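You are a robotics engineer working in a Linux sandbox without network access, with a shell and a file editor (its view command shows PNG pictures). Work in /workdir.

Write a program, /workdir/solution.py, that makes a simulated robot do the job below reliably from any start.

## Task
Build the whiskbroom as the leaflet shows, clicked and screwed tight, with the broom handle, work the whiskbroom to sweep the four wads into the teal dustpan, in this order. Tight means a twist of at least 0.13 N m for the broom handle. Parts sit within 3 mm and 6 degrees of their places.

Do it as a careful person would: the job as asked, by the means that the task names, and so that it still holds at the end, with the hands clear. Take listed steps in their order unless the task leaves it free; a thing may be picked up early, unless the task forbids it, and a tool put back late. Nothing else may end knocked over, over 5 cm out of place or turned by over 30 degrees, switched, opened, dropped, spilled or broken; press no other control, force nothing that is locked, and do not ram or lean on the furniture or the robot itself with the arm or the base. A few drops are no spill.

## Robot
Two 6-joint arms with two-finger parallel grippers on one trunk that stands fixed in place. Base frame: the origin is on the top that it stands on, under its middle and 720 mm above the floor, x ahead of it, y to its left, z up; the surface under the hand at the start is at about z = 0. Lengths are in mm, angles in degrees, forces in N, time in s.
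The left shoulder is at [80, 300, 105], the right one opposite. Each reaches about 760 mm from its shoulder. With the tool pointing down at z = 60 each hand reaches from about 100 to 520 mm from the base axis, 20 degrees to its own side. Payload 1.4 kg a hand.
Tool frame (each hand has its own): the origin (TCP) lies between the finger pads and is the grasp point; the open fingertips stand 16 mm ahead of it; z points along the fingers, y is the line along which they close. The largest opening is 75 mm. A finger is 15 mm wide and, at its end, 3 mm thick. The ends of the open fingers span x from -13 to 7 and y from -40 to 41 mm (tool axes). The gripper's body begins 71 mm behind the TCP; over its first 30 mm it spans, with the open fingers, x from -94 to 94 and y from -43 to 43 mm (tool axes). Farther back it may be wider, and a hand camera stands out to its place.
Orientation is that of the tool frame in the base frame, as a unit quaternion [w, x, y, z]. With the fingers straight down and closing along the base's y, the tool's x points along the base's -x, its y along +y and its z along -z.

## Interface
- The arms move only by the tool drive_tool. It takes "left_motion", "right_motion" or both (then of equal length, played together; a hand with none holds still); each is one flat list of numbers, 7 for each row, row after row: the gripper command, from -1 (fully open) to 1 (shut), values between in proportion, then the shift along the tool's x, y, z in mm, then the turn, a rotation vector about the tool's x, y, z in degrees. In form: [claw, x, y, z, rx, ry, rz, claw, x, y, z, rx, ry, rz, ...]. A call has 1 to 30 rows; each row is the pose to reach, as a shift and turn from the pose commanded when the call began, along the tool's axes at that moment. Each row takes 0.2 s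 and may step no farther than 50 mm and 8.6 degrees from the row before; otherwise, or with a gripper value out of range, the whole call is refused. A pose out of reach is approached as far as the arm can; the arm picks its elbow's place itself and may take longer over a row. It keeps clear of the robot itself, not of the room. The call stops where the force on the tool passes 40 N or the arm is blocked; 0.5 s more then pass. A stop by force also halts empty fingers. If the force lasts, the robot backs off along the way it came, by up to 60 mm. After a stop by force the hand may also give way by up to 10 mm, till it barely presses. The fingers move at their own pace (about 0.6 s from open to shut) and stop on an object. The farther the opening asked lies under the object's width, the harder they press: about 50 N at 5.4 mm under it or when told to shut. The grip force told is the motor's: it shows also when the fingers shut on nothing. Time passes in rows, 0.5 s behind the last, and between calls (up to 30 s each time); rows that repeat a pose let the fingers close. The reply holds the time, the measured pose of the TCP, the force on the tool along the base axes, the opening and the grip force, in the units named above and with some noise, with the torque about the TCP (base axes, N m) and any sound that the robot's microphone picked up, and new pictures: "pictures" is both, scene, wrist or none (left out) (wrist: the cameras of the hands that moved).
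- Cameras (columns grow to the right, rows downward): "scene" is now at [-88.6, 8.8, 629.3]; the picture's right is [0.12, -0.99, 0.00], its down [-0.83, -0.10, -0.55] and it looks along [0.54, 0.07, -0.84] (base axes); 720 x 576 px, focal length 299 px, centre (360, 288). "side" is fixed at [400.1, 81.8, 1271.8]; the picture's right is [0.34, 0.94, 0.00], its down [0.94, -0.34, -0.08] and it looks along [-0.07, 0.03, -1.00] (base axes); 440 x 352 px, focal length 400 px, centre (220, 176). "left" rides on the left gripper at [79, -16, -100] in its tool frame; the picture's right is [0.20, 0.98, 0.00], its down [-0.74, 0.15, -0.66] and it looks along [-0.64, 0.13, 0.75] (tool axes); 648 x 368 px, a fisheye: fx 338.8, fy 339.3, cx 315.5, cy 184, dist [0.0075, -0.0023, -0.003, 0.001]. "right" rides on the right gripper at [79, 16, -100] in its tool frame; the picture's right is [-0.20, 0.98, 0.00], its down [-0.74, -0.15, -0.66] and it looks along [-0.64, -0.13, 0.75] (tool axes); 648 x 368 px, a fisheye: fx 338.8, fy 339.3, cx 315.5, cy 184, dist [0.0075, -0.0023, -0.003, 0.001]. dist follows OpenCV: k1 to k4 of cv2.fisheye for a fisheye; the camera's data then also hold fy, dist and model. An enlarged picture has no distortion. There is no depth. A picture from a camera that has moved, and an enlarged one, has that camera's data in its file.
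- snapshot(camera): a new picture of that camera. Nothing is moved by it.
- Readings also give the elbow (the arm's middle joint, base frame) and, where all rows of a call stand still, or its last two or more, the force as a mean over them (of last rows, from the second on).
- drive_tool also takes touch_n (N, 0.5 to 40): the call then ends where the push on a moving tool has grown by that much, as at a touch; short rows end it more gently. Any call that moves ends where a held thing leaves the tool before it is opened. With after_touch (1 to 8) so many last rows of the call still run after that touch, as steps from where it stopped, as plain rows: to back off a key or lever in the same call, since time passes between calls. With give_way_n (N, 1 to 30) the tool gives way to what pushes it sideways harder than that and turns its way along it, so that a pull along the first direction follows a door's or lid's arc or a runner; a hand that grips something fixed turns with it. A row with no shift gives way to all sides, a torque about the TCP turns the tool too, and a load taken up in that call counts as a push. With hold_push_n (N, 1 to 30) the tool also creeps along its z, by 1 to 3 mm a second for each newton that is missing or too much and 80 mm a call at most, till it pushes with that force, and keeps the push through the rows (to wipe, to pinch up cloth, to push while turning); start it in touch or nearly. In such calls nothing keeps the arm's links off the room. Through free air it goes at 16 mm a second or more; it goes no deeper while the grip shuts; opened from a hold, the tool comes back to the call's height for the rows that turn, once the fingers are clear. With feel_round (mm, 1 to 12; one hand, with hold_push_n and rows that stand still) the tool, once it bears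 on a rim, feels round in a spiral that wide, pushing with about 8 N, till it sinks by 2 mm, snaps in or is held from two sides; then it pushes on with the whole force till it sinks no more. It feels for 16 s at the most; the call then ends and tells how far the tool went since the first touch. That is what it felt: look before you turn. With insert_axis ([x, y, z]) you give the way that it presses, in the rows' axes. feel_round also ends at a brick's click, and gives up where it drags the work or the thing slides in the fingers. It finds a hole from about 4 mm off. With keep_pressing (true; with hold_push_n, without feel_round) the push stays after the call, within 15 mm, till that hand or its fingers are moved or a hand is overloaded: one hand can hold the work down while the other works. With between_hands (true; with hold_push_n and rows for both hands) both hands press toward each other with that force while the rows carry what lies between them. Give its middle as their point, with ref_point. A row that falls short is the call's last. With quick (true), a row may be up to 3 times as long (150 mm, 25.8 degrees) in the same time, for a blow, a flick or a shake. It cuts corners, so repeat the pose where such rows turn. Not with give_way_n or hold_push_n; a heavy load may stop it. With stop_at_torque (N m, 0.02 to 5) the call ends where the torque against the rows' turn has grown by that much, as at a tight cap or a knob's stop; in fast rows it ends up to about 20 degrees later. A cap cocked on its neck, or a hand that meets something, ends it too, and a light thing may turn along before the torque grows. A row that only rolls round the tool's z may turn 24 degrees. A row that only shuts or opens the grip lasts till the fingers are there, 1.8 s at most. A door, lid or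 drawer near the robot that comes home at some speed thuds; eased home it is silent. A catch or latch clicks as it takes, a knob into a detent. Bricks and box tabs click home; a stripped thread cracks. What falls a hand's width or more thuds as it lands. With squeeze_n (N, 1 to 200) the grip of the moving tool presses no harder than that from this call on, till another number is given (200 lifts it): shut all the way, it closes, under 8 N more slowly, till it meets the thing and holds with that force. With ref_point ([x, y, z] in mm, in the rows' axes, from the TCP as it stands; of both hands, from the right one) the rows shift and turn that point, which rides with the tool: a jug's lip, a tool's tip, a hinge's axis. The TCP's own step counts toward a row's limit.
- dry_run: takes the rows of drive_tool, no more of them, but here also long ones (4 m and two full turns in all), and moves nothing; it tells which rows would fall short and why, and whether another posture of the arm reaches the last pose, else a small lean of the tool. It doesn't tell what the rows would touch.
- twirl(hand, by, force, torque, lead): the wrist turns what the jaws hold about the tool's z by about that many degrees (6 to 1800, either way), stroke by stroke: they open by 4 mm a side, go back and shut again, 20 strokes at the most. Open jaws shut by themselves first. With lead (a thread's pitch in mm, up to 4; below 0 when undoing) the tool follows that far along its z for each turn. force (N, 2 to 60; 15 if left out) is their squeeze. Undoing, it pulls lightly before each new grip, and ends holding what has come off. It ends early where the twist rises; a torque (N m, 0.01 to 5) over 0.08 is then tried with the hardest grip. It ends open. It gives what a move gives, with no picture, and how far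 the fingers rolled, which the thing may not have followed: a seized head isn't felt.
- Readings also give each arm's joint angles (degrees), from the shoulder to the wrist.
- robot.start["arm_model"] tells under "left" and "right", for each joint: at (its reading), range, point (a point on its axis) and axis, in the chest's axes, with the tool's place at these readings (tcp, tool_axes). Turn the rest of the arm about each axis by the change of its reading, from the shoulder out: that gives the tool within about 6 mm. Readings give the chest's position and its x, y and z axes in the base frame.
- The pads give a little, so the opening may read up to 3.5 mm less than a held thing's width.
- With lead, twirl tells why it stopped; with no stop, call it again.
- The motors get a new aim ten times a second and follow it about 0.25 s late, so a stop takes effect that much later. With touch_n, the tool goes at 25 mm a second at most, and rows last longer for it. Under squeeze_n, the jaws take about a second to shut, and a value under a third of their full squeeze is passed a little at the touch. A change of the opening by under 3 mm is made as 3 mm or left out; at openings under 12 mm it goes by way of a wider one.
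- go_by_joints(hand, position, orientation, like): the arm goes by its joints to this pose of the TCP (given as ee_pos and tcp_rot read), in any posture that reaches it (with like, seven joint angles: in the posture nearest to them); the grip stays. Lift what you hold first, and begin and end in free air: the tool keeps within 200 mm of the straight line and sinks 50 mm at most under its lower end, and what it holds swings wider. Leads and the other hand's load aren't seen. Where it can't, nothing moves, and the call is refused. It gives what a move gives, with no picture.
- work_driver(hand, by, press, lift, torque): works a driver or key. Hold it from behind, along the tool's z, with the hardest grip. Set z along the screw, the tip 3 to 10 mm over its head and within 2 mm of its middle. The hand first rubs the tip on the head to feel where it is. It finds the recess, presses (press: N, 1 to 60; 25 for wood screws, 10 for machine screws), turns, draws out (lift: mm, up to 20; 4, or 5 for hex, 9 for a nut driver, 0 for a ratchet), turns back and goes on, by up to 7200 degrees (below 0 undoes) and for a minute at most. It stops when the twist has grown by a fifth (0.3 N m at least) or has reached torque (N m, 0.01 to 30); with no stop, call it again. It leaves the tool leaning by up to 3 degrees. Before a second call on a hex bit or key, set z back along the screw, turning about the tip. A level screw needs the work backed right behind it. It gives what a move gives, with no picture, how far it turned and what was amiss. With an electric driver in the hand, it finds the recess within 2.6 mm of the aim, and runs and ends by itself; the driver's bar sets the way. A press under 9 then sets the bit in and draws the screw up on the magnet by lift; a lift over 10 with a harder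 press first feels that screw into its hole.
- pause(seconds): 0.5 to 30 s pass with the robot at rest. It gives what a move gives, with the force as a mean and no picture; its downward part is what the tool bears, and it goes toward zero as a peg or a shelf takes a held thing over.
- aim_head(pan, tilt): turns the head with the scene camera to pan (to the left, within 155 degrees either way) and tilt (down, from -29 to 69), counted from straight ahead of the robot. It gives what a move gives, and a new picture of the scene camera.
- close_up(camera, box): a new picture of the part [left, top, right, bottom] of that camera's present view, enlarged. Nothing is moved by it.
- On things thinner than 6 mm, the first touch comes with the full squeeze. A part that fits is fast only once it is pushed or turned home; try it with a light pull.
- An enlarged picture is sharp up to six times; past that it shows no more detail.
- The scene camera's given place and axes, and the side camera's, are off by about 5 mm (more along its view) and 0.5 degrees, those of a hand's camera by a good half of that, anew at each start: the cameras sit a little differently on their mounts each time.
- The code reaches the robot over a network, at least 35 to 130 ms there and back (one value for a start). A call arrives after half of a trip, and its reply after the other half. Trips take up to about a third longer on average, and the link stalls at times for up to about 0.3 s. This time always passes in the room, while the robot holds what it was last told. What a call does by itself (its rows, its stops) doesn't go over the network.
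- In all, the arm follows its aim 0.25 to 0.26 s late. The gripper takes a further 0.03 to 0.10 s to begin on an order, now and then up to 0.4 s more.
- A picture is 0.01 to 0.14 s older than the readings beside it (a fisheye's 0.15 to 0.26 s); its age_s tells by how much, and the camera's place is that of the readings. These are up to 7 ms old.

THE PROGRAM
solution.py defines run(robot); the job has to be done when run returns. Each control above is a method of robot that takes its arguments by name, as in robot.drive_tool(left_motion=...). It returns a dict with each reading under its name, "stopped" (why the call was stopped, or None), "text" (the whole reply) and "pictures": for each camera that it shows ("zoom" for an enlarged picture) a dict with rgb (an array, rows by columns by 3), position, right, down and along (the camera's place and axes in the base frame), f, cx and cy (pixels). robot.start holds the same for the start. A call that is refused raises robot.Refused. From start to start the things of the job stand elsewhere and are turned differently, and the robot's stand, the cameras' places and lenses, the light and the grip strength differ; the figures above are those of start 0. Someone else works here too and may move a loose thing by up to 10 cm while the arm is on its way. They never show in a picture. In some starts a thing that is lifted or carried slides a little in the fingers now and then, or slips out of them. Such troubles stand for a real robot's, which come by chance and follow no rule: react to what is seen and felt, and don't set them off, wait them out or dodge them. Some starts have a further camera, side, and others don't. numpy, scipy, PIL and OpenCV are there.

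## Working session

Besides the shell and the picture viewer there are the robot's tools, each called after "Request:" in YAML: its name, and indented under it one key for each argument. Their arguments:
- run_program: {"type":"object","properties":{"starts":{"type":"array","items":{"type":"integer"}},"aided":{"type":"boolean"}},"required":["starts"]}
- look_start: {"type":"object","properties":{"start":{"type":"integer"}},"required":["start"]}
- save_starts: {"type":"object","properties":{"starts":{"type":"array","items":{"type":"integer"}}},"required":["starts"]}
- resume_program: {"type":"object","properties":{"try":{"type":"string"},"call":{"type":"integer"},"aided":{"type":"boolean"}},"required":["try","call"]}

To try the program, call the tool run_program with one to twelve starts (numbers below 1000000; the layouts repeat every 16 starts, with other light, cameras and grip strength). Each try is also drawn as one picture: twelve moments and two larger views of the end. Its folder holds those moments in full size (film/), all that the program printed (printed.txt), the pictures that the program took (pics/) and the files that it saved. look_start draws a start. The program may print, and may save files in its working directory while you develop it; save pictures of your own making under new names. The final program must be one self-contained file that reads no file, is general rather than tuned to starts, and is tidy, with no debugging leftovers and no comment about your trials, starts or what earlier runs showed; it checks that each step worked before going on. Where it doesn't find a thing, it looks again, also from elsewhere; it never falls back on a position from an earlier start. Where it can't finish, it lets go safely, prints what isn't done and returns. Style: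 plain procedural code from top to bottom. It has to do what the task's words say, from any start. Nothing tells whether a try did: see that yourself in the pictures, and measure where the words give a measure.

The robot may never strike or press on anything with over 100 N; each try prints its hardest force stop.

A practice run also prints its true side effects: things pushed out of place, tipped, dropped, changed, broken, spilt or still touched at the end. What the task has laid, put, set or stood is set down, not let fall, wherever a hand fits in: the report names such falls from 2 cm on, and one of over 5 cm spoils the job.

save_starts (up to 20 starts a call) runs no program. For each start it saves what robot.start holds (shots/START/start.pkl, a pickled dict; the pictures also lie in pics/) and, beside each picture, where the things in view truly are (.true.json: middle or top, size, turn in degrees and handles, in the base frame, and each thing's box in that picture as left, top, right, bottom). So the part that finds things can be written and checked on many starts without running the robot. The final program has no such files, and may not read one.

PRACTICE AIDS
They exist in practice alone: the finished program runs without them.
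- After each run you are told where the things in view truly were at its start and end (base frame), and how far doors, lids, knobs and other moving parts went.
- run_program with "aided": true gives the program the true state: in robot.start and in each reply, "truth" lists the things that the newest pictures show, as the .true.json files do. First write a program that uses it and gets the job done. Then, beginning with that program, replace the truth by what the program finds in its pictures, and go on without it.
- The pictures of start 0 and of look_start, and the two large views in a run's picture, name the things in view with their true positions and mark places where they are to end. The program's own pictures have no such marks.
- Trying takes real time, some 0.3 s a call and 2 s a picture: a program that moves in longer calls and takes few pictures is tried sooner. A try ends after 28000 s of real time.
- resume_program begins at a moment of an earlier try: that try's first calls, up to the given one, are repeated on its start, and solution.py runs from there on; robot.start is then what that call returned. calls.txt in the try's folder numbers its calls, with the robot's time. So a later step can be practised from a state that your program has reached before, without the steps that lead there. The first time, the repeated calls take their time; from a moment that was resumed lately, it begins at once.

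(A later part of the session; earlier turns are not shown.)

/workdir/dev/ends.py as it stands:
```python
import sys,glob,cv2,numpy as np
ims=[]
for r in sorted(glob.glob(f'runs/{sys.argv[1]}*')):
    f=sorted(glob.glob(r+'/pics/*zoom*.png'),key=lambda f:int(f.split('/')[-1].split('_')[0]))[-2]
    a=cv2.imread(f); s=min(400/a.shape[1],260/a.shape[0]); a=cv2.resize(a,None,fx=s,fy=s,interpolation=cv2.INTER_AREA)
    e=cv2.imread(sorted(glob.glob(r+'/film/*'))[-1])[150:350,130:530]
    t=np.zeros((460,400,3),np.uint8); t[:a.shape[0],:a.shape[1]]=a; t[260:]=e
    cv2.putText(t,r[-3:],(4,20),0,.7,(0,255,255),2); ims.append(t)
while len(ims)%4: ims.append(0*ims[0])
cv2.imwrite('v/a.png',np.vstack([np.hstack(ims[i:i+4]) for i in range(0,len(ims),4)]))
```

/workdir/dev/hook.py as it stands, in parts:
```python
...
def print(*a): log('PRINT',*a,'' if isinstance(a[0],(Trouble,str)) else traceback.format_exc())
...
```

Request:
run_program:
  starts: [258,260,262,264,265,268,270,271]

```text
start 258: the program ran to its end; ended at 1293 s after 606 calls; force stops 0; side effects: none; picture: runs/048_start258/film.png
truly, at the start (base frame, mm): bristle bar middle [365.0, 40.0, 95.0], turned -90.0 degrees; broom collar middle [418.0, -165.0, 6.0], turned -141.0 degrees; grip sleeve middle [197.0, -178.0, 33.0], turned -138.0 degrees; bristle tuft middle [325.0, 315.0, 58.0], turned -90.0 degrees; bristle tuft middle [325.0, 255.0, 58.0], turned -90.0 degrees; bristle tuft middle [325.0, 195.0, 58.0], turned -90.0 degrees; bristle tuft middle [215.0, 315.0, 58.0], turned -90.0 degrees; bristle tuft middle [215.0, 255.0, 58.0], turned -90.0 degrees; bristle tuft middle [215.0, 195.0, 58.0], turned -90.0 degrees; broom shoulder middle [350.0, -173.0, 47.0],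 turned -90.0 degrees; broom handle middle [270.0, -150.0, 67.0], turned -90.0 degrees; hanging cap middle [335.0, -289.0, 13.0], turned -55.0 degrees; teal dustpan middle [466.0, 480.0, 32.0], turned 176.0 degrees; small yellow t-shirt middle [556.0, 229.0, 32.0], its own corners (two of the hem, then the upper outer ends) [[477.0, 225.0, 1.0], [549.0, 233.0, 1.0], [605.0, 131.0, 1.0], [501.0, 306.0, 1.0]], the middle of its top edge [640.0, 206.0, 5.0], 21% lying open; whiskbroom leaflet middle [553.0, -160.0, 133.0], turned -90.0 degrees; orange tissue wad middle [273.0, 424.0, 13.0], turned 143.0 degrees
truly, at the end (base frame, mm): bristle bar middle [184.0, -26.0, 24.0], turned -31.0 degrees; broom collar middle [217.0, 31.0, 23.0], turned -30.0 degrees; grip sleeve middle [264.0, 108.0, 22.0], turned 143.0 degrees; bristle tuft middle [114.0, -19.0, 25.0], turned -31.0 degrees; bristle tuft middle [136.0, -32.0, 25.0], turned -31.0 degrees; bristle tuft middle [158.0, -45.0, 25.0], turned -31.0 degrees; bristle tuft middle [223.0, -84.0, 25.0], turned -31.0 degrees; bristle tuft middle [201.0, -71.0, 25.0], turned -31.0 degrees; bristle tuft middle [179.0, -58.0, 25.0], turned -31.0 degrees; broom shoulder middle [206.0, 12.0, 24.0], turned -31.0 degrees; broom handle middle [250.0, 86.0, 23.0], turned 149.0 degrees; hanging cap middle [283.0, 141.0, 22.0], turned 149.0 degrees; teal dustpan middle [468.0, 481.0, 32.0], turned 177.0 degrees; red tissue wad middle [421.0, 470.0, 19.0], turned 49.0 degrees; purple tissue wad middle [426.0, 505.0, 18.0], turned -61.0 degrees; orange tissue wad middle [418.0, 426.0, 17.0], turned 88.0 degrees
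The broom is built and all four wads are in the dustpan.

start 260: the program ran to its end; ended at 1363 s after 680 calls; force stops 0; side effects: none; picture: runs/048_start260/film.png
truly, at the start (base frame, mm): bristle bar middle [448.0, 29.0, 95.0], turned -83.0 degrees; broom collar middle [506.0, -135.0, 12.0], turned -100.0 degrees; grip sleeve middle [300.0, -188.0, 33.0], turned 61.0 degrees; bristle tuft middle [374.0, 297.0, 58.0], turned -83.0 degrees; bristle tuft middle [382.0, 238.0, 58.0], turned -83.0 degrees; bristle tuft middle [389.0, 178.0, 58.0], turned -83.0 degrees; bristle tuft middle [265.0, 283.0, 58.0], turned -83.0 degrees; bristle tuft middle [272.0, 224.0, 58.0], turned -83.0 degrees; bristle tuft middle [280.0, 164.0, 58.0], turned -83.0 degrees; broom shoulder middle [460.0, -184.0, 47.0], turned -83.0 degrees; broom handle middle [378.0, -171.0, 67.0], turned -83.0 degrees; hanging cap middle [394.0, -270.0, 22.0], turned -22.0 degrees; teal dustpan middle [580.0, 451.0, 32.0], turned -176.0 degrees; orange tissue wad middle [389.0, 466.0, 13.0], turned 171.0 degrees; red tissue wad middle [294.0, 438.0, 13.0], turned -17.0 degrees; green tissue wad middle [287.0, 506.0, 13.0], turned 2.0 degrees
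truly, at the end (base frame, mm): bristle bar middle [276.0, -59.0, 24.0], turned -23.0 degrees; grip sleeve middle [337.0, 84.0, 23.0], turned 157.0 degrees; bristle tuft middle [205.0, -62.0, 24.0], turned -23.0 degrees; bristle tuft middle [229.0, -72.0, 24.0], turned -23.0 degrees; bristle tuft middle [252.0, -82.0, 24.0], turned -23.0 degrees; bristle tuft middle [322.0, -112.0, 25.0], turned -23.0 degrees; bristle tuft middle [299.0, -102.0, 25.0], turned -23.0 degrees; bristle tuft middle [275.0, -92.0, 25.0], turned -23.0 degrees; broom shoulder middle [293.0, -19.0, 24.0], turned -23.0 degrees; broom handle middle [327.0, 60.0, 23.0], turned 157.0 degrees; hanging cap middle [352.0, 119.0, 22.0], turned 158.0 degrees; teal dustpan middle [580.0, 451.0, 32.0], turned -176.0 degrees; purple tissue wad middle [528.0, 499.0, 18.0], turned 87.0 degrees; orange tissue wad middle [543.0, 469.0, 17.0], turned 156.0 degrees; red tissue wad middle [540.0, 437.0, 17.0], turned 8.0 degrees; green tissue wad middle [555.0, 512.0, 17.0], turned 16.0 degrees
The broom is built and all four wads are in the dustpan.

start 262: the program ran to its end; ended at 1588 s after 828 calls; force stops 0; side effects: none; picture: runs/048_start262/film.png
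truly, at the start (base frame, mm): bristle bar middle [402.0, 38.0, 95.0], turned -89.0 degrees; broom collar middle [236.0, -156.0, 15.0], turned -89.0 degrees; grip sleeve middle [340.0, -225.0, 33.0], turned -168.0 degrees; bristle tuft middle [357.0, 312.0, 58.0], turned -89.0 degrees; bristle tuft middle [358.0, 252.0, 58.0], turned -89.0 degrees; bristle tuft middle [359.0, 192.0, 58.0], turned -89.0 degrees; bristle tuft middle [247.0, 310.0, 58.0], turned -89.0 degrees; bristle tuft middle [248.0, 250.0, 58.0], turned -89.0 degrees; bristle tuft middle [249.0, 190.0, 58.0], turned -89.0 degrees; broom shoulder middle [235.0, -283.0, 15.0], turned -169.0 degrees; broom handle middle [311.0, -154.0, 67.0], turned -89.0 degrees; hanging cap middle [406.0, -138.0, 22.0], turned -139.0 degrees; teal dustpan middle [531.0, 523.0, 32.0], turned -165.0 degrees; orange tissue wad middle [338.0, 445.0, 13.0], turned 174.0 degrees; red tissue wad middle [247.0, 420.0, 13.0], turned 9.0 degrees; whiskbroom leaflet middle [601.0, -188.0, 133.0], turned -91.0 degrees
truly, at the end (base frame, mm): bristle bar middle [223.0, -31.0, 24.0], turned -29.0 degrees; broom collar middle [256.0, 26.0, 24.0], turned -29.0 degrees; grip sleeve middle [299.0, 105.0, 22.0], turned 142.0 degrees; bristle tuft middle [153.0, -27.0, 25.0], turned -29.0 degrees; bristle tuft middle [175.0, -39.0, 25.0], turned -29.0 degrees; bristle tuft middle [197.0, -52.0, 25.0], turned -29.0 degrees; bristle tuft middle [264.0, -89.0, 25.0], turned -29.0 degrees; bristle tuft middle [242.0, -76.0, 25.0], turned -29.0 degrees; bristle tuft middle [220.0, -64.0, 25.0], turned -29.0 degrees; broom shoulder middle [245.0, 7.0, 24.0], turned 151.0 degrees; broom handle middle [286.0, 82.0, 22.0], turned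 151.0 degrees; hanging cap middle [317.0, 138.0, 21.0], turned -29.0 degrees; teal dustpan middle [531.0, 523.0, 32.0], turned -165.0 degrees; green tissue wad middle [486.0, 527.0, 16.0], turned 104.0 degrees; red tissue wad middle [495.0, 470.0, 17.0], turned -63.0 degrees; purple tissue wad middle [471.0, 575.0, 18.0], turned 104.0 degrees
the shoulder did not go on
the shoulder did not go on
the right arm does not reach that far
the right arm does not reach that far
The broom is built and all four wads are in the dustpan.

start 264: the program ran to its end; ended at 1356 s after 664 calls; force stops 0; side effects: none; picture: runs/048_start264/film.png
truly, at the start (base frame, mm): bristle bar middle [465.0, 40.0, 95.0], turned -90.0 degrees; broom collar middle [399.0, -291.0, 6.0], turned 135.0 degrees; grip sleeve middle [278.0, -143.0, 33.0], turned 5.0 degrees; bristle tuft middle [423.0, 318.0, 58.0], turned -90.0 degrees; bristle tuft middle [425.0, 255.0, 58.0], turned -90.0 degrees; bristle tuft middle [425.0, 195.0, 58.0], turned -90.0 degrees; bristle tuft middle [314.0, 315.0, 58.0], turned -90.0 degrees; bristle tuft middle [315.0, 256.0, 58.0], turned -90.0 degrees; bristle tuft middle [315.0, 196.0, 58.0], turned -90.0 degrees; broom shoulder middle [478.0, -187.0, 23.0], turned -93.0 degrees; broom handle middle [370.0, -150.0, 67.0], turned -90.0 degrees; hanging cap middle [342.0, -198.0, 22.0], turned 12.0 degrees; teal dustpan middle [571.0, 513.0, 32.0], turned 163.0 degrees; orange tissue wad middle [374.0, 447.0, 13.0], turned 157.0 degrees; red tissue wad middle [306.0, 460.0, 13.0], turned -6.0 degrees; purple tissue wad middle [376.0, 509.0, 14.0], turned 10.0 degrees
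truly, at the end (base frame, mm): bristle bar middle [284.0, -25.0, 24.0], turned -30.0 degrees; broom collar middle [317.0, 32.0, 24.0], turned 147.0 degrees; grip sleeve middle [362.0, 109.0, 22.0], turned 150.0 degrees; bristle tuft middle [213.0, -19.0, 25.0], turned -30.0 degrees; bristle tuft middle [235.0, -32.0, 25.0], turned -30.0 degrees; bristle tuft middle [257.0, -45.0, 25.0], turned -30.0 degrees; bristle tuft middle [323.0, -84.0, 25.0], turned -30.0 degrees; bristle tuft middle [301.0, -71.0, 25.0], turned -30.0 degrees; bristle tuft middle [279.0, -58.0, 25.0], turned -30.0 degrees; broom shoulder middle [306.0, 13.0, 24.0], turned 150.0 degrees; broom handle middle [349.0, 87.0, 22.0], turned 149.0 degrees; hanging cap middle [381.0, 142.0, 21.0], turned 150.0 degrees; teal dustpan middle [571.0, 513.0, 32.0], turned 162.0 degrees; green tissue wad middle [514.0, 482.0, 17.0], turned -14.0 degrees; orange tissue wad middle [538.0, 503.0, 17.0], turned 104.0 degrees; purple tissue wad middle [538.0, 535.0, 18.0], turned -27.0 degrees
The broom is built and all four wads are in the dustpan.

start 265: the program ran to its end; ended at 1288 s after 648 calls; force stops 0; side effects: none; picture: runs/048_start265/film.png
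truly, at the start (base frame, mm): bristle bar middle [415.0, 40.0, 95.0], turned -90.0 degrees; broom collar middle [343.0, -339.0, 6.0], turned 71.0 degrees; grip sleeve middle [294.0, -259.0, 33.0], turned -36.0 degrees; bristle tuft middle [375.0, 315.0, 58.0], turned -90.0 degrees; bristle tuft middle [375.0, 255.0, 58.0], turned -90.0 degrees; bristle tuft middle [375.0, 195.0, 58.0], turned -90.0 degrees; bristle tuft middle [265.0, 315.0, 58.0], turned -90.0 degrees; bristle tuft middle [265.0, 255.0, 58.0], turned -90.0 degrees; bristle tuft middle [265.0, 195.0, 58.0], turned -90.0 degrees; broom shoulder middle [400.0, -173.0, 47.0], turned -90.0 degrees; broom handle middle [320.0, -150.0, 67.0], turned -90.0 degrees; hanging cap middle [474.0, -138.0, 12.0], turned -96.0 degrees; teal dustpan middle [518.0, 479.0, 32.0], turned 178.0 degrees; orange tissue wad middle [316.0, 443.0, 13.0], turned 171.0 degrees; small yellow t-shirt middle [606.0, 229.0, 32.0], its own corners (two of the hem, then the upper outer ends) [[527.0, 225.0, 1.0], [599.0, 233.0, 1.0], [655.0, 131.0, 1.0], [551.0, 306.0, 1.0]], the middle of its top edge [690.0, 206.0, 5.0], 21% lying open; red tissue wad middle [233.0, 428.0, 13.0], turned 6.0 degrees
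truly, at the end (base frame, mm): bristle bar middle [233.0, -25.0, 24.0], turned -30.0 degrees; broom collar middle [266.0, 32.0, 23.0], turned 150.0 degrees; grip sleeve middle [310.0, 111.0, 22.0], turned -30.0 degrees; bristle tuft middle [163.0, -20.0, 25.0], turned -30.0 degrees; bristle tuft middle [185.0, -32.0, 25.0], turned -30.0 degrees; bristle tuft middle [207.0, -45.0, 25.0], turned -30.0 degrees; bristle tuft middle [273.0, -83.0, 25.0], turned -30.0 degrees; bristle tuft middle [251.0, -70.0, 25.0], turned -30.0 degrees; bristle tuft middle [229.0, -57.0, 25.0], turned -30.0 degrees; broom shoulder middle [255.0, 14.0, 24.0], turned -30.0 degrees; broom handle middle [297.0, 88.0, 22.0], turned 150.0 degrees; hanging cap middle [329.0, 143.0, 21.0], turned 150.0 degrees; teal dustpan middle [518.0, 479.0, 32.0], turned 178.0 degrees; green tissue wad middle [473.0, 509.0, 17.0], turned -5.0 degrees; orange tissue wad middle [475.0, 463.0, 17.0], turned -156.0 degrees; purple tissue wad middle [478.0, 542.0, 18.0], turned -14.0 degrees
the right arm does not reach that far
The broom is built and all four wads are in the dustpan.

start 268: the program ran to its end; ended at 1157 s after 609 calls; force stops 0; side effects: none; picture: runs/048_start268/film.png
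truly, at the start (base frame, mm): bristle bar middle [366.0, 36.0, 95.0], turned -94.0 degrees; broom collar middle [278.0, -211.0, 15.0], turned -79.0 degrees; grip sleeve middle [452.0, -194.0, 24.0], turned 135.0 degrees; bristle tuft middle [347.0, 313.0, 58.0], turned -94.0 degrees; bristle tuft middle [343.0, 253.0, 58.0], turned -94.0 degrees; bristle tuft middle [338.0, 193.0, 58.0], turned -94.0 degrees; bristle tuft middle [237.0, 321.0, 58.0], turned -94.0 degrees; bristle tuft middle [233.0, 262.0, 58.0], turned -94.0 degrees; bristle tuft middle [228.0, 202.0, 58.0], turned -94.0 degrees; broom shoulder middle [335.0, -175.0, 47.0], turned -94.0 degrees; broom handle middle [257.0, -146.0, 67.0], turned -94.0 degrees; hanging cap middle [372.0, -344.0, 13.0], turned -140.0 degrees; teal dustpan middle [532.0, 526.0, 32.0], turned -176.0 degrees; orange tissue wad middle [298.0, 448.0, 13.0], turned 145.0 degrees; small yellow t-shirt middle [606.0, 229.0, 32.0], its own corners (two of the hem, then the upper outer ends) [[527.0, 225.0, 1.0], [599.0, 233.0, 1.0], [655.0, 131.0, 1.0], [551.0, 306.0, 1.0]], the middle of its top edge [690.0, 206.0, 5.0], 21% lying open; whiskbroom leaflet middle [602.0, -139.0, 133.0], turned -90.0 degrees
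truly, at the end (base frame, mm): bristle bar middle [271.0, 545.0, 15.0], turned 86.0 degrees; broom collar middle [206.0, 550.0, 14.0], turned 86.0 degrees; grip sleeve middle [116.0, 557.0, 15.0], turned -93.0 degrees; bristle tuft middle [297.0, 479.0, 15.0], turned 86.0 degrees; bristle tuft middle [299.0, 504.0, 15.0], turned 86.0 degrees; bristle tuft middle [301.0, 530.0, 15.0], turned 86.0 degrees; bristle tuft middle [307.0, 606.0, 15.0], turned 86.0 degrees; bristle tuft middle [305.0, 581.0, 15.0], turned 86.0 degrees; bristle tuft middle [303.0, 555.0, 15.0], turned 86.0 degrees; broom shoulder middle [227.0, 548.0, 15.0], turned 86.0 degrees; broom handle middle [142.0, 555.0, 15.0], turned -94.0 degrees; hanging cap middle [78.0, 560.0, 15.0], turned 86.0 degrees; teal dustpan middle [532.0, 526.0, 32.0], turned -176.0 degrees; red tissue wad middle [491.0, 499.0, 17.0], turned -77.0 degrees; purple tissue wad middle [492.0, 532.0, 18.0], turned -56.0 degrees; orange tissue wad middle [495.0, 462.0, 17.0], turned 97.0 degrees
The broom is built and all four wads are in the dustpan.

start 270: the program ran to its end; ended at 1287 s after 655 calls; force stops 0; side effects: none; picture: runs/048_start270/film.png
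truly, at the start (base frame, mm): bristle bar middle [444.0, 14.0, 95.0], turned -86.0 degrees; broom collar middle [513.0, -233.0, 6.0], turned 49.0 degrees; grip sleeve middle [355.0, -369.0, 24.0], turned -28.0 degrees; bristle tuft middle [387.0, 286.0, 58.0], turned -86.0 degrees; bristle tuft middle [391.0, 226.0, 58.0], turned -86.0 degrees; bristle tuft middle [395.0, 166.0, 58.0], turned -86.0 degrees; bristle tuft middle [277.0, 279.0, 58.0], turned -86.0 degrees; bristle tuft middle [281.0, 219.0, 58.0], turned -86.0 degrees; bristle tuft middle [285.0, 159.0, 58.0], turned -86.0 degrees; broom shoulder middle [442.0, -200.0, 47.0], turned -86.0 degrees; broom handle middle [361.0, -182.0, 67.0], turned -86.0 degrees; hanging cap middle [288.0, -353.0, 13.0], turned -38.0 degrees; teal dustpan middle [565.0, 443.0, 32.0], turned -178.0 degrees; orange tissue wad middle [371.0, 393.0, 13.0], turned 139.0 degrees; red tissue wad middle [277.0, 373.0, 13.0], turned -25.0 degrees; purple tissue wad middle [370.0, 457.0, 14.0], turned -9.0 degrees
truly, at the end (base frame, mm): bristle bar middle [265.0, -64.0, 24.0], turned -27.0 degrees; broom collar middle [295.0, -5.0, 23.0], turned 154.0 degrees; grip sleeve middle [335.0, 75.0, 22.0], turned 159.0 degrees; bristle tuft middle [195.0, -63.0, 25.0], turned -27.0 degrees; bristle tuft middle [218.0, -74.0, 25.0], turned -27.0 degrees; bristle tuft middle [240.0, -86.0, 25.0], turned -27.0 degrees; bristle tuft middle [309.0, -120.0, 25.0], turned -27.0 degrees; bristle tuft middle [286.0, -109.0, 25.0], turned -27.0 degrees; bristle tuft middle [263.0, -97.0, 25.0], turned -27.0 degrees; broom shoulder middle [285.0, -25.0, 24.0], turned -27.0 degrees; broom handle middle [323.0, 52.0, 23.0], turned 153.0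 degrees; hanging cap middle [353.0, 110.0, 21.0], turned 153.0 degrees; teal dustpan middle [570.0, 444.0, 32.0], turned -175.0 degrees; green tissue wad middle [520.0, 490.0, 18.0], turned 57.0 degrees; purple tissue wad middle [526.0, 452.0, 18.0], turned -66.0 degrees; whiskbroom leaflet middle [653.0, -210.0, 133.0], turned -90.0 degrees
the collar is not where it was seen
the collar is not where it was seen
The broom is built and all four wads are in the dustpan.

start 271: the program ran to its end; ended at 1317 s after 665 calls; force stops 0; side effects: none; picture: runs/048_start271/film.png
truly, at the start (base frame, mm): bristle bar middle [415.0, 40.0, 95.0], turned -90.0 degrees; broom collar middle [417.0, -149.0, 15.0], turned 137.0 degrees; grip sleeve middle [312.0, -323.0, 24.0], turned -90.0 degrees; bristle tuft middle [375.0, 315.0, 58.0], turned -90.0 degrees; bristle tuft middle [375.0, 255.0, 58.0], turned -90.0 degrees; bristle tuft middle [375.0, 195.0, 58.0], turned -90.0 degrees; bristle tuft middle [265.0, 315.0, 58.0], turned -90.0 degrees; bristle tuft middle [265.0, 255.0, 58.0], turned -90.0 degrees; bristle tuft middle [265.0, 195.0, 58.0], turned -90.0 degrees; broom shoulder middle [391.0, -268.0, 22.0], turned 101.0 degrees; broom handle middle [320.0, -150.0, 67.0], turned -90.0 degrees; hanging cap middle [253.0, -328.0, 13.0], turned -123.0 degrees; teal dustpan middle [524.0, 476.0, 32.0], turned 173.0 degrees; orange tissue wad middle [326.0, 447.0, 13.0], turned 141.0 degrees; small yellow t-shirt middle [606.0, 229.0, 32.0], its own corners (two of the hem, then the upper outer ends) [[527.0, 225.0, 1.0], [599.0, 233.0, 1.0], [655.0, 131.0, 1.0], [551.0, 306.0, 1.0]], the middle of its top edge [690.0, 206.0, 5.0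], 21% lying open; whiskbroom leaflet middle [573.0, -124.0, 133.0], turned -90.0 degrees
truly, at the end (base frame, mm): bristle bar middle [232.0, -27.0, 25.0], turned -30.0 degrees; broom collar middle [265.0, 30.0, 23.0], turned 148.0 degrees; grip sleeve middle [311.0, 107.0, 22.0], turned -31.0 degrees; bristle tuft middle [162.0, -21.0, 25.0], turned -30.0 degrees; bristle tuft middle [184.0, -34.0, 25.0], turned -30.0 degrees; bristle tuft middle [206.0, -47.0, 25.0], turned -30.0 degrees; bristle tuft middle [272.0, -85.0, 25.0], turned -30.0 degrees; bristle tuft middle [250.0, -72.0, 25.0], turned -30.0 degrees; bristle tuft middle [228.0, -60.0, 25.0], turned -30.0 degrees; broom shoulder middle [254.0, 11.0, 24.0], turned 150.0 degrees; broom handle middle [298.0, 85.0, 22.0], turned 149.0 degrees; hanging cap middle [330.0, 140.0, 21.0], turned 150.0 degrees; teal dustpan middle [530.0, 477.0, 32.0], turned 175.0 degrees; red tissue wad middle [468.0, 457.0, 17.0], turned 42.0 degrees; green tissue wad middle [481.0, 494.0, 16.0], turned 93.0 degrees; orange tissue wad middle [472.0, 420.0, 17.0], turned 84.0 degrees
The broom is built and all four wads are in the dustpan.
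```

```bash
cd /workdir; python dev/ends.py 048
```

```text
(no output)
```

View /workdir/v/a.png

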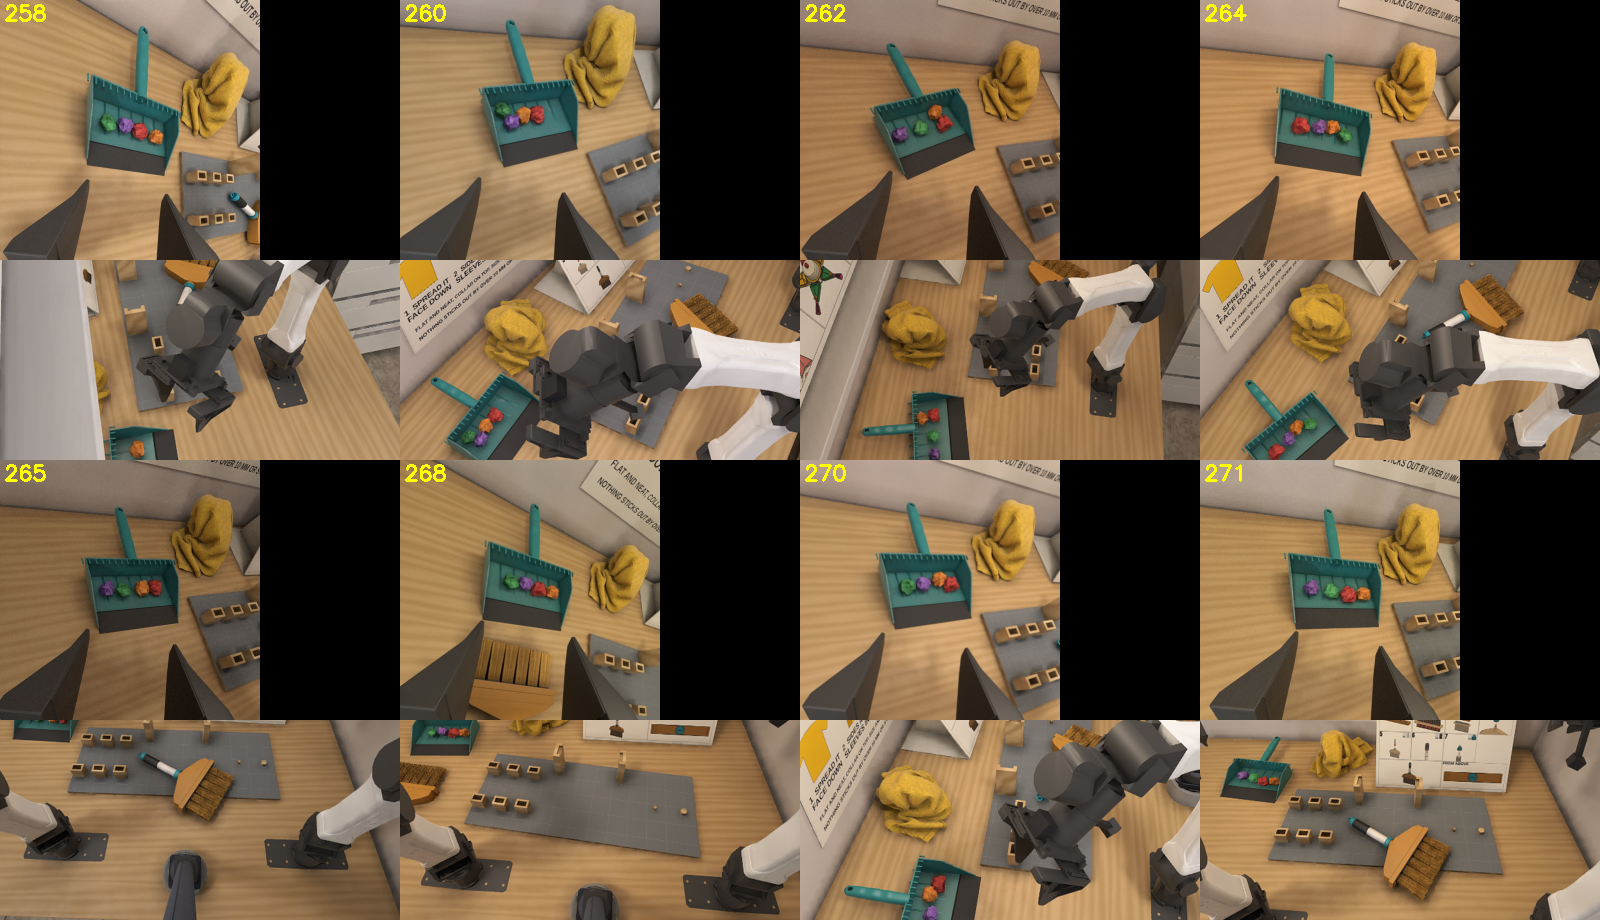

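```bash
cd /workdir; python - <<'E'
import numpy as np
# bar, yaw, collar, sleeve, shoulder, handle, cap, tufts
D={256:((302,43),147,(266,-12),(218,-88),(278,6),(232,-66),(197,-120),[(372,34),(350,48),(329,62),(264,103),(286,89),(307,76)]),
257:((214,-33),-29,(247,24),(290,103),(235,5),(277,80),(309,135),[(143,-28),(165,-41),(188,-53),(254,-91),(232,-78),(210,-66)]),
259:((248,-26),-32,(283,30),(329,107),(271,12),(316,85),(349,139),[(177,-18),(199,-31),(221,-45),(286,-85),(264,-72),(243,-58)]),
261:((233,-26),-31,(267,30),(312,108),(255,12),(299,85),(331,140),[(162,-20),(184,-33),(206,-46),(272,-85),(250,-72),(228,-59)]),
263:((232,-28),-30,(265,29),(310,107),(254,10),(297,84),(329,139),[(161,-22),(183,-35),(205,-48),(272,-86),(250,-73),(228,-61)]),
266:((251,-61),-30,(284,-4),(328,74),(273,-23),(315,51),(347,107),[(181,-56),(203,-69),(225,-81),(292,-119),(270,-107),(247,-94)]),
267:((264,-65),-33,(300,-9),(349,66),(288,-28),(334,44),(369,98),[(194,-55),(215,-69),(236,-83),(301,-125),(279,-111),(258,-97)]),
269:((283,-75),-30,(316,-18),(361,60),(305,-37),(348,37),(380,92),[(213,-70),(235,-83),(257,-95),(323,-134),(301,-121),(279,-108)]),
258:((184,-26),-31,(217,31),(264,108),(206,12),(250,86),(283,141),[(114,-19),(136,-32),(158,-45),(223,-84),(201,-71),(179,-58)]),
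260:((276,-59),-23,None,(337,84),(293,-19),(327,60),(352,119),[(205,-62),(229,-72),(252,-82),(322,-112),(299,-102),(275,-92)]),
262:((223,-31),-29,(256,26),(299,105),(245,7),(286,82),(317,138),[(153,-27),(175,-39),(197,-52),(264,-89),(242,-76),(220,-64)]),
264:((284,-25),-30,(317,32),(362,109),(306,13),(349,87),(381,142),[(213,-19),(235,-32),(257,-45),(323,-84),(301,-71),(279,-58)]),
265:((233,-25),-30,(266,32),(310,111),(255,14),(297,88),(329,143),[(163,-20),(185,-32),(207,-45),(273,-83),(251,-70),(229,-57)]),
268:((271,545),86,(206,550),(116,557),(227,548),(142,555),(78,560),[(297,479),(299,504),(301,530),(307,606),(305,581),(303,555)]),
270:((265,-64),-27,(295,-5),(335,75),(285,-25),(323,52),(353,110),[(195,-63),(218,-74),(240,-86),(309,-120),(286,-109),(263,-97)]),
271:((232,-27),-30,(265,30),(311,107),(254,11),(298,85),(330,140),[(162,-21),(184,-34),(206,-47),(272,-85),(250,-72),(228,-60)])}
for s,(b,y,*p,t) in D.items():
    f=lambda q:(complex(*q)-complex(*b))*np.exp(-1j*np.radians(y))
    e=[abs(f(q)-1j*h) for q,h in zip(p,(66,155.8,44,130,193)) if q]
    tt=sorted(map(f,t),key=lambda z:z.real); et=[abs(z-(25.5*(i-2.5)-29.7j)) for i,z in enumerate(tt)]
    print(s,np.round(e,1),round(max(et),1))
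E
head -3 runs/048_start270/calls.txt; grep -il "thud\|leant\|left the tool\|crack" runs/04[78]*/calls.txt runs/04[78]*/printed.txt; cat runs/048_start270/printed.txt
```

```text
256 [0.4 0.9 0.1 0.8 1.1] 1.2
257 [1.2 0.5 0.6 0.7 1.6] 1.8
259 [0.  1.8 0.8 1.2 1.8] 1.3
261 [0.6 1.3 0.7 1.  1.5] 1.7
263 [0.2 0.1 0.1 0.6 0.5] 1.3
266 [0.2 0.9 0.1 1.2 1. ] 1.4
267 [0.6 0.4 0.1 0.8 1.1] 1.1
269 [0.2 0.1 0.1 0.6 0.5] 1.4
258 [1.1 0.5 0.7 1.1 1.6] 0.6
260 [0.4 0.5 0.7 0.7] 1.3
262 [1.2 0.5 0.8 0.7 0.5] 1.3
264 [0.2 0.9 0.1 0.6 0.5] 2.0
265 [0.2 1.4 0.9 1.1 1. ] 1.2
268 [0.9 1.2 0.1 1.2 1.6] 2.0
270 [0.2 0.8 0.2 1.  2.1] 1.5
271 [0.2 1.4 0.1 1.2 1.5] 0.9
1 4.3 s drive_tool
2 6.1 s drive_tool
3 8.3 s drive_tool
the collar is not where it was seen
the collar is not where it was seen
The broom is built and all four wads are in the dustpan.
```

```bash
cd /workdir; cp solution.py v/final_047.py; ./mk e10
```

```text
(no output)
```

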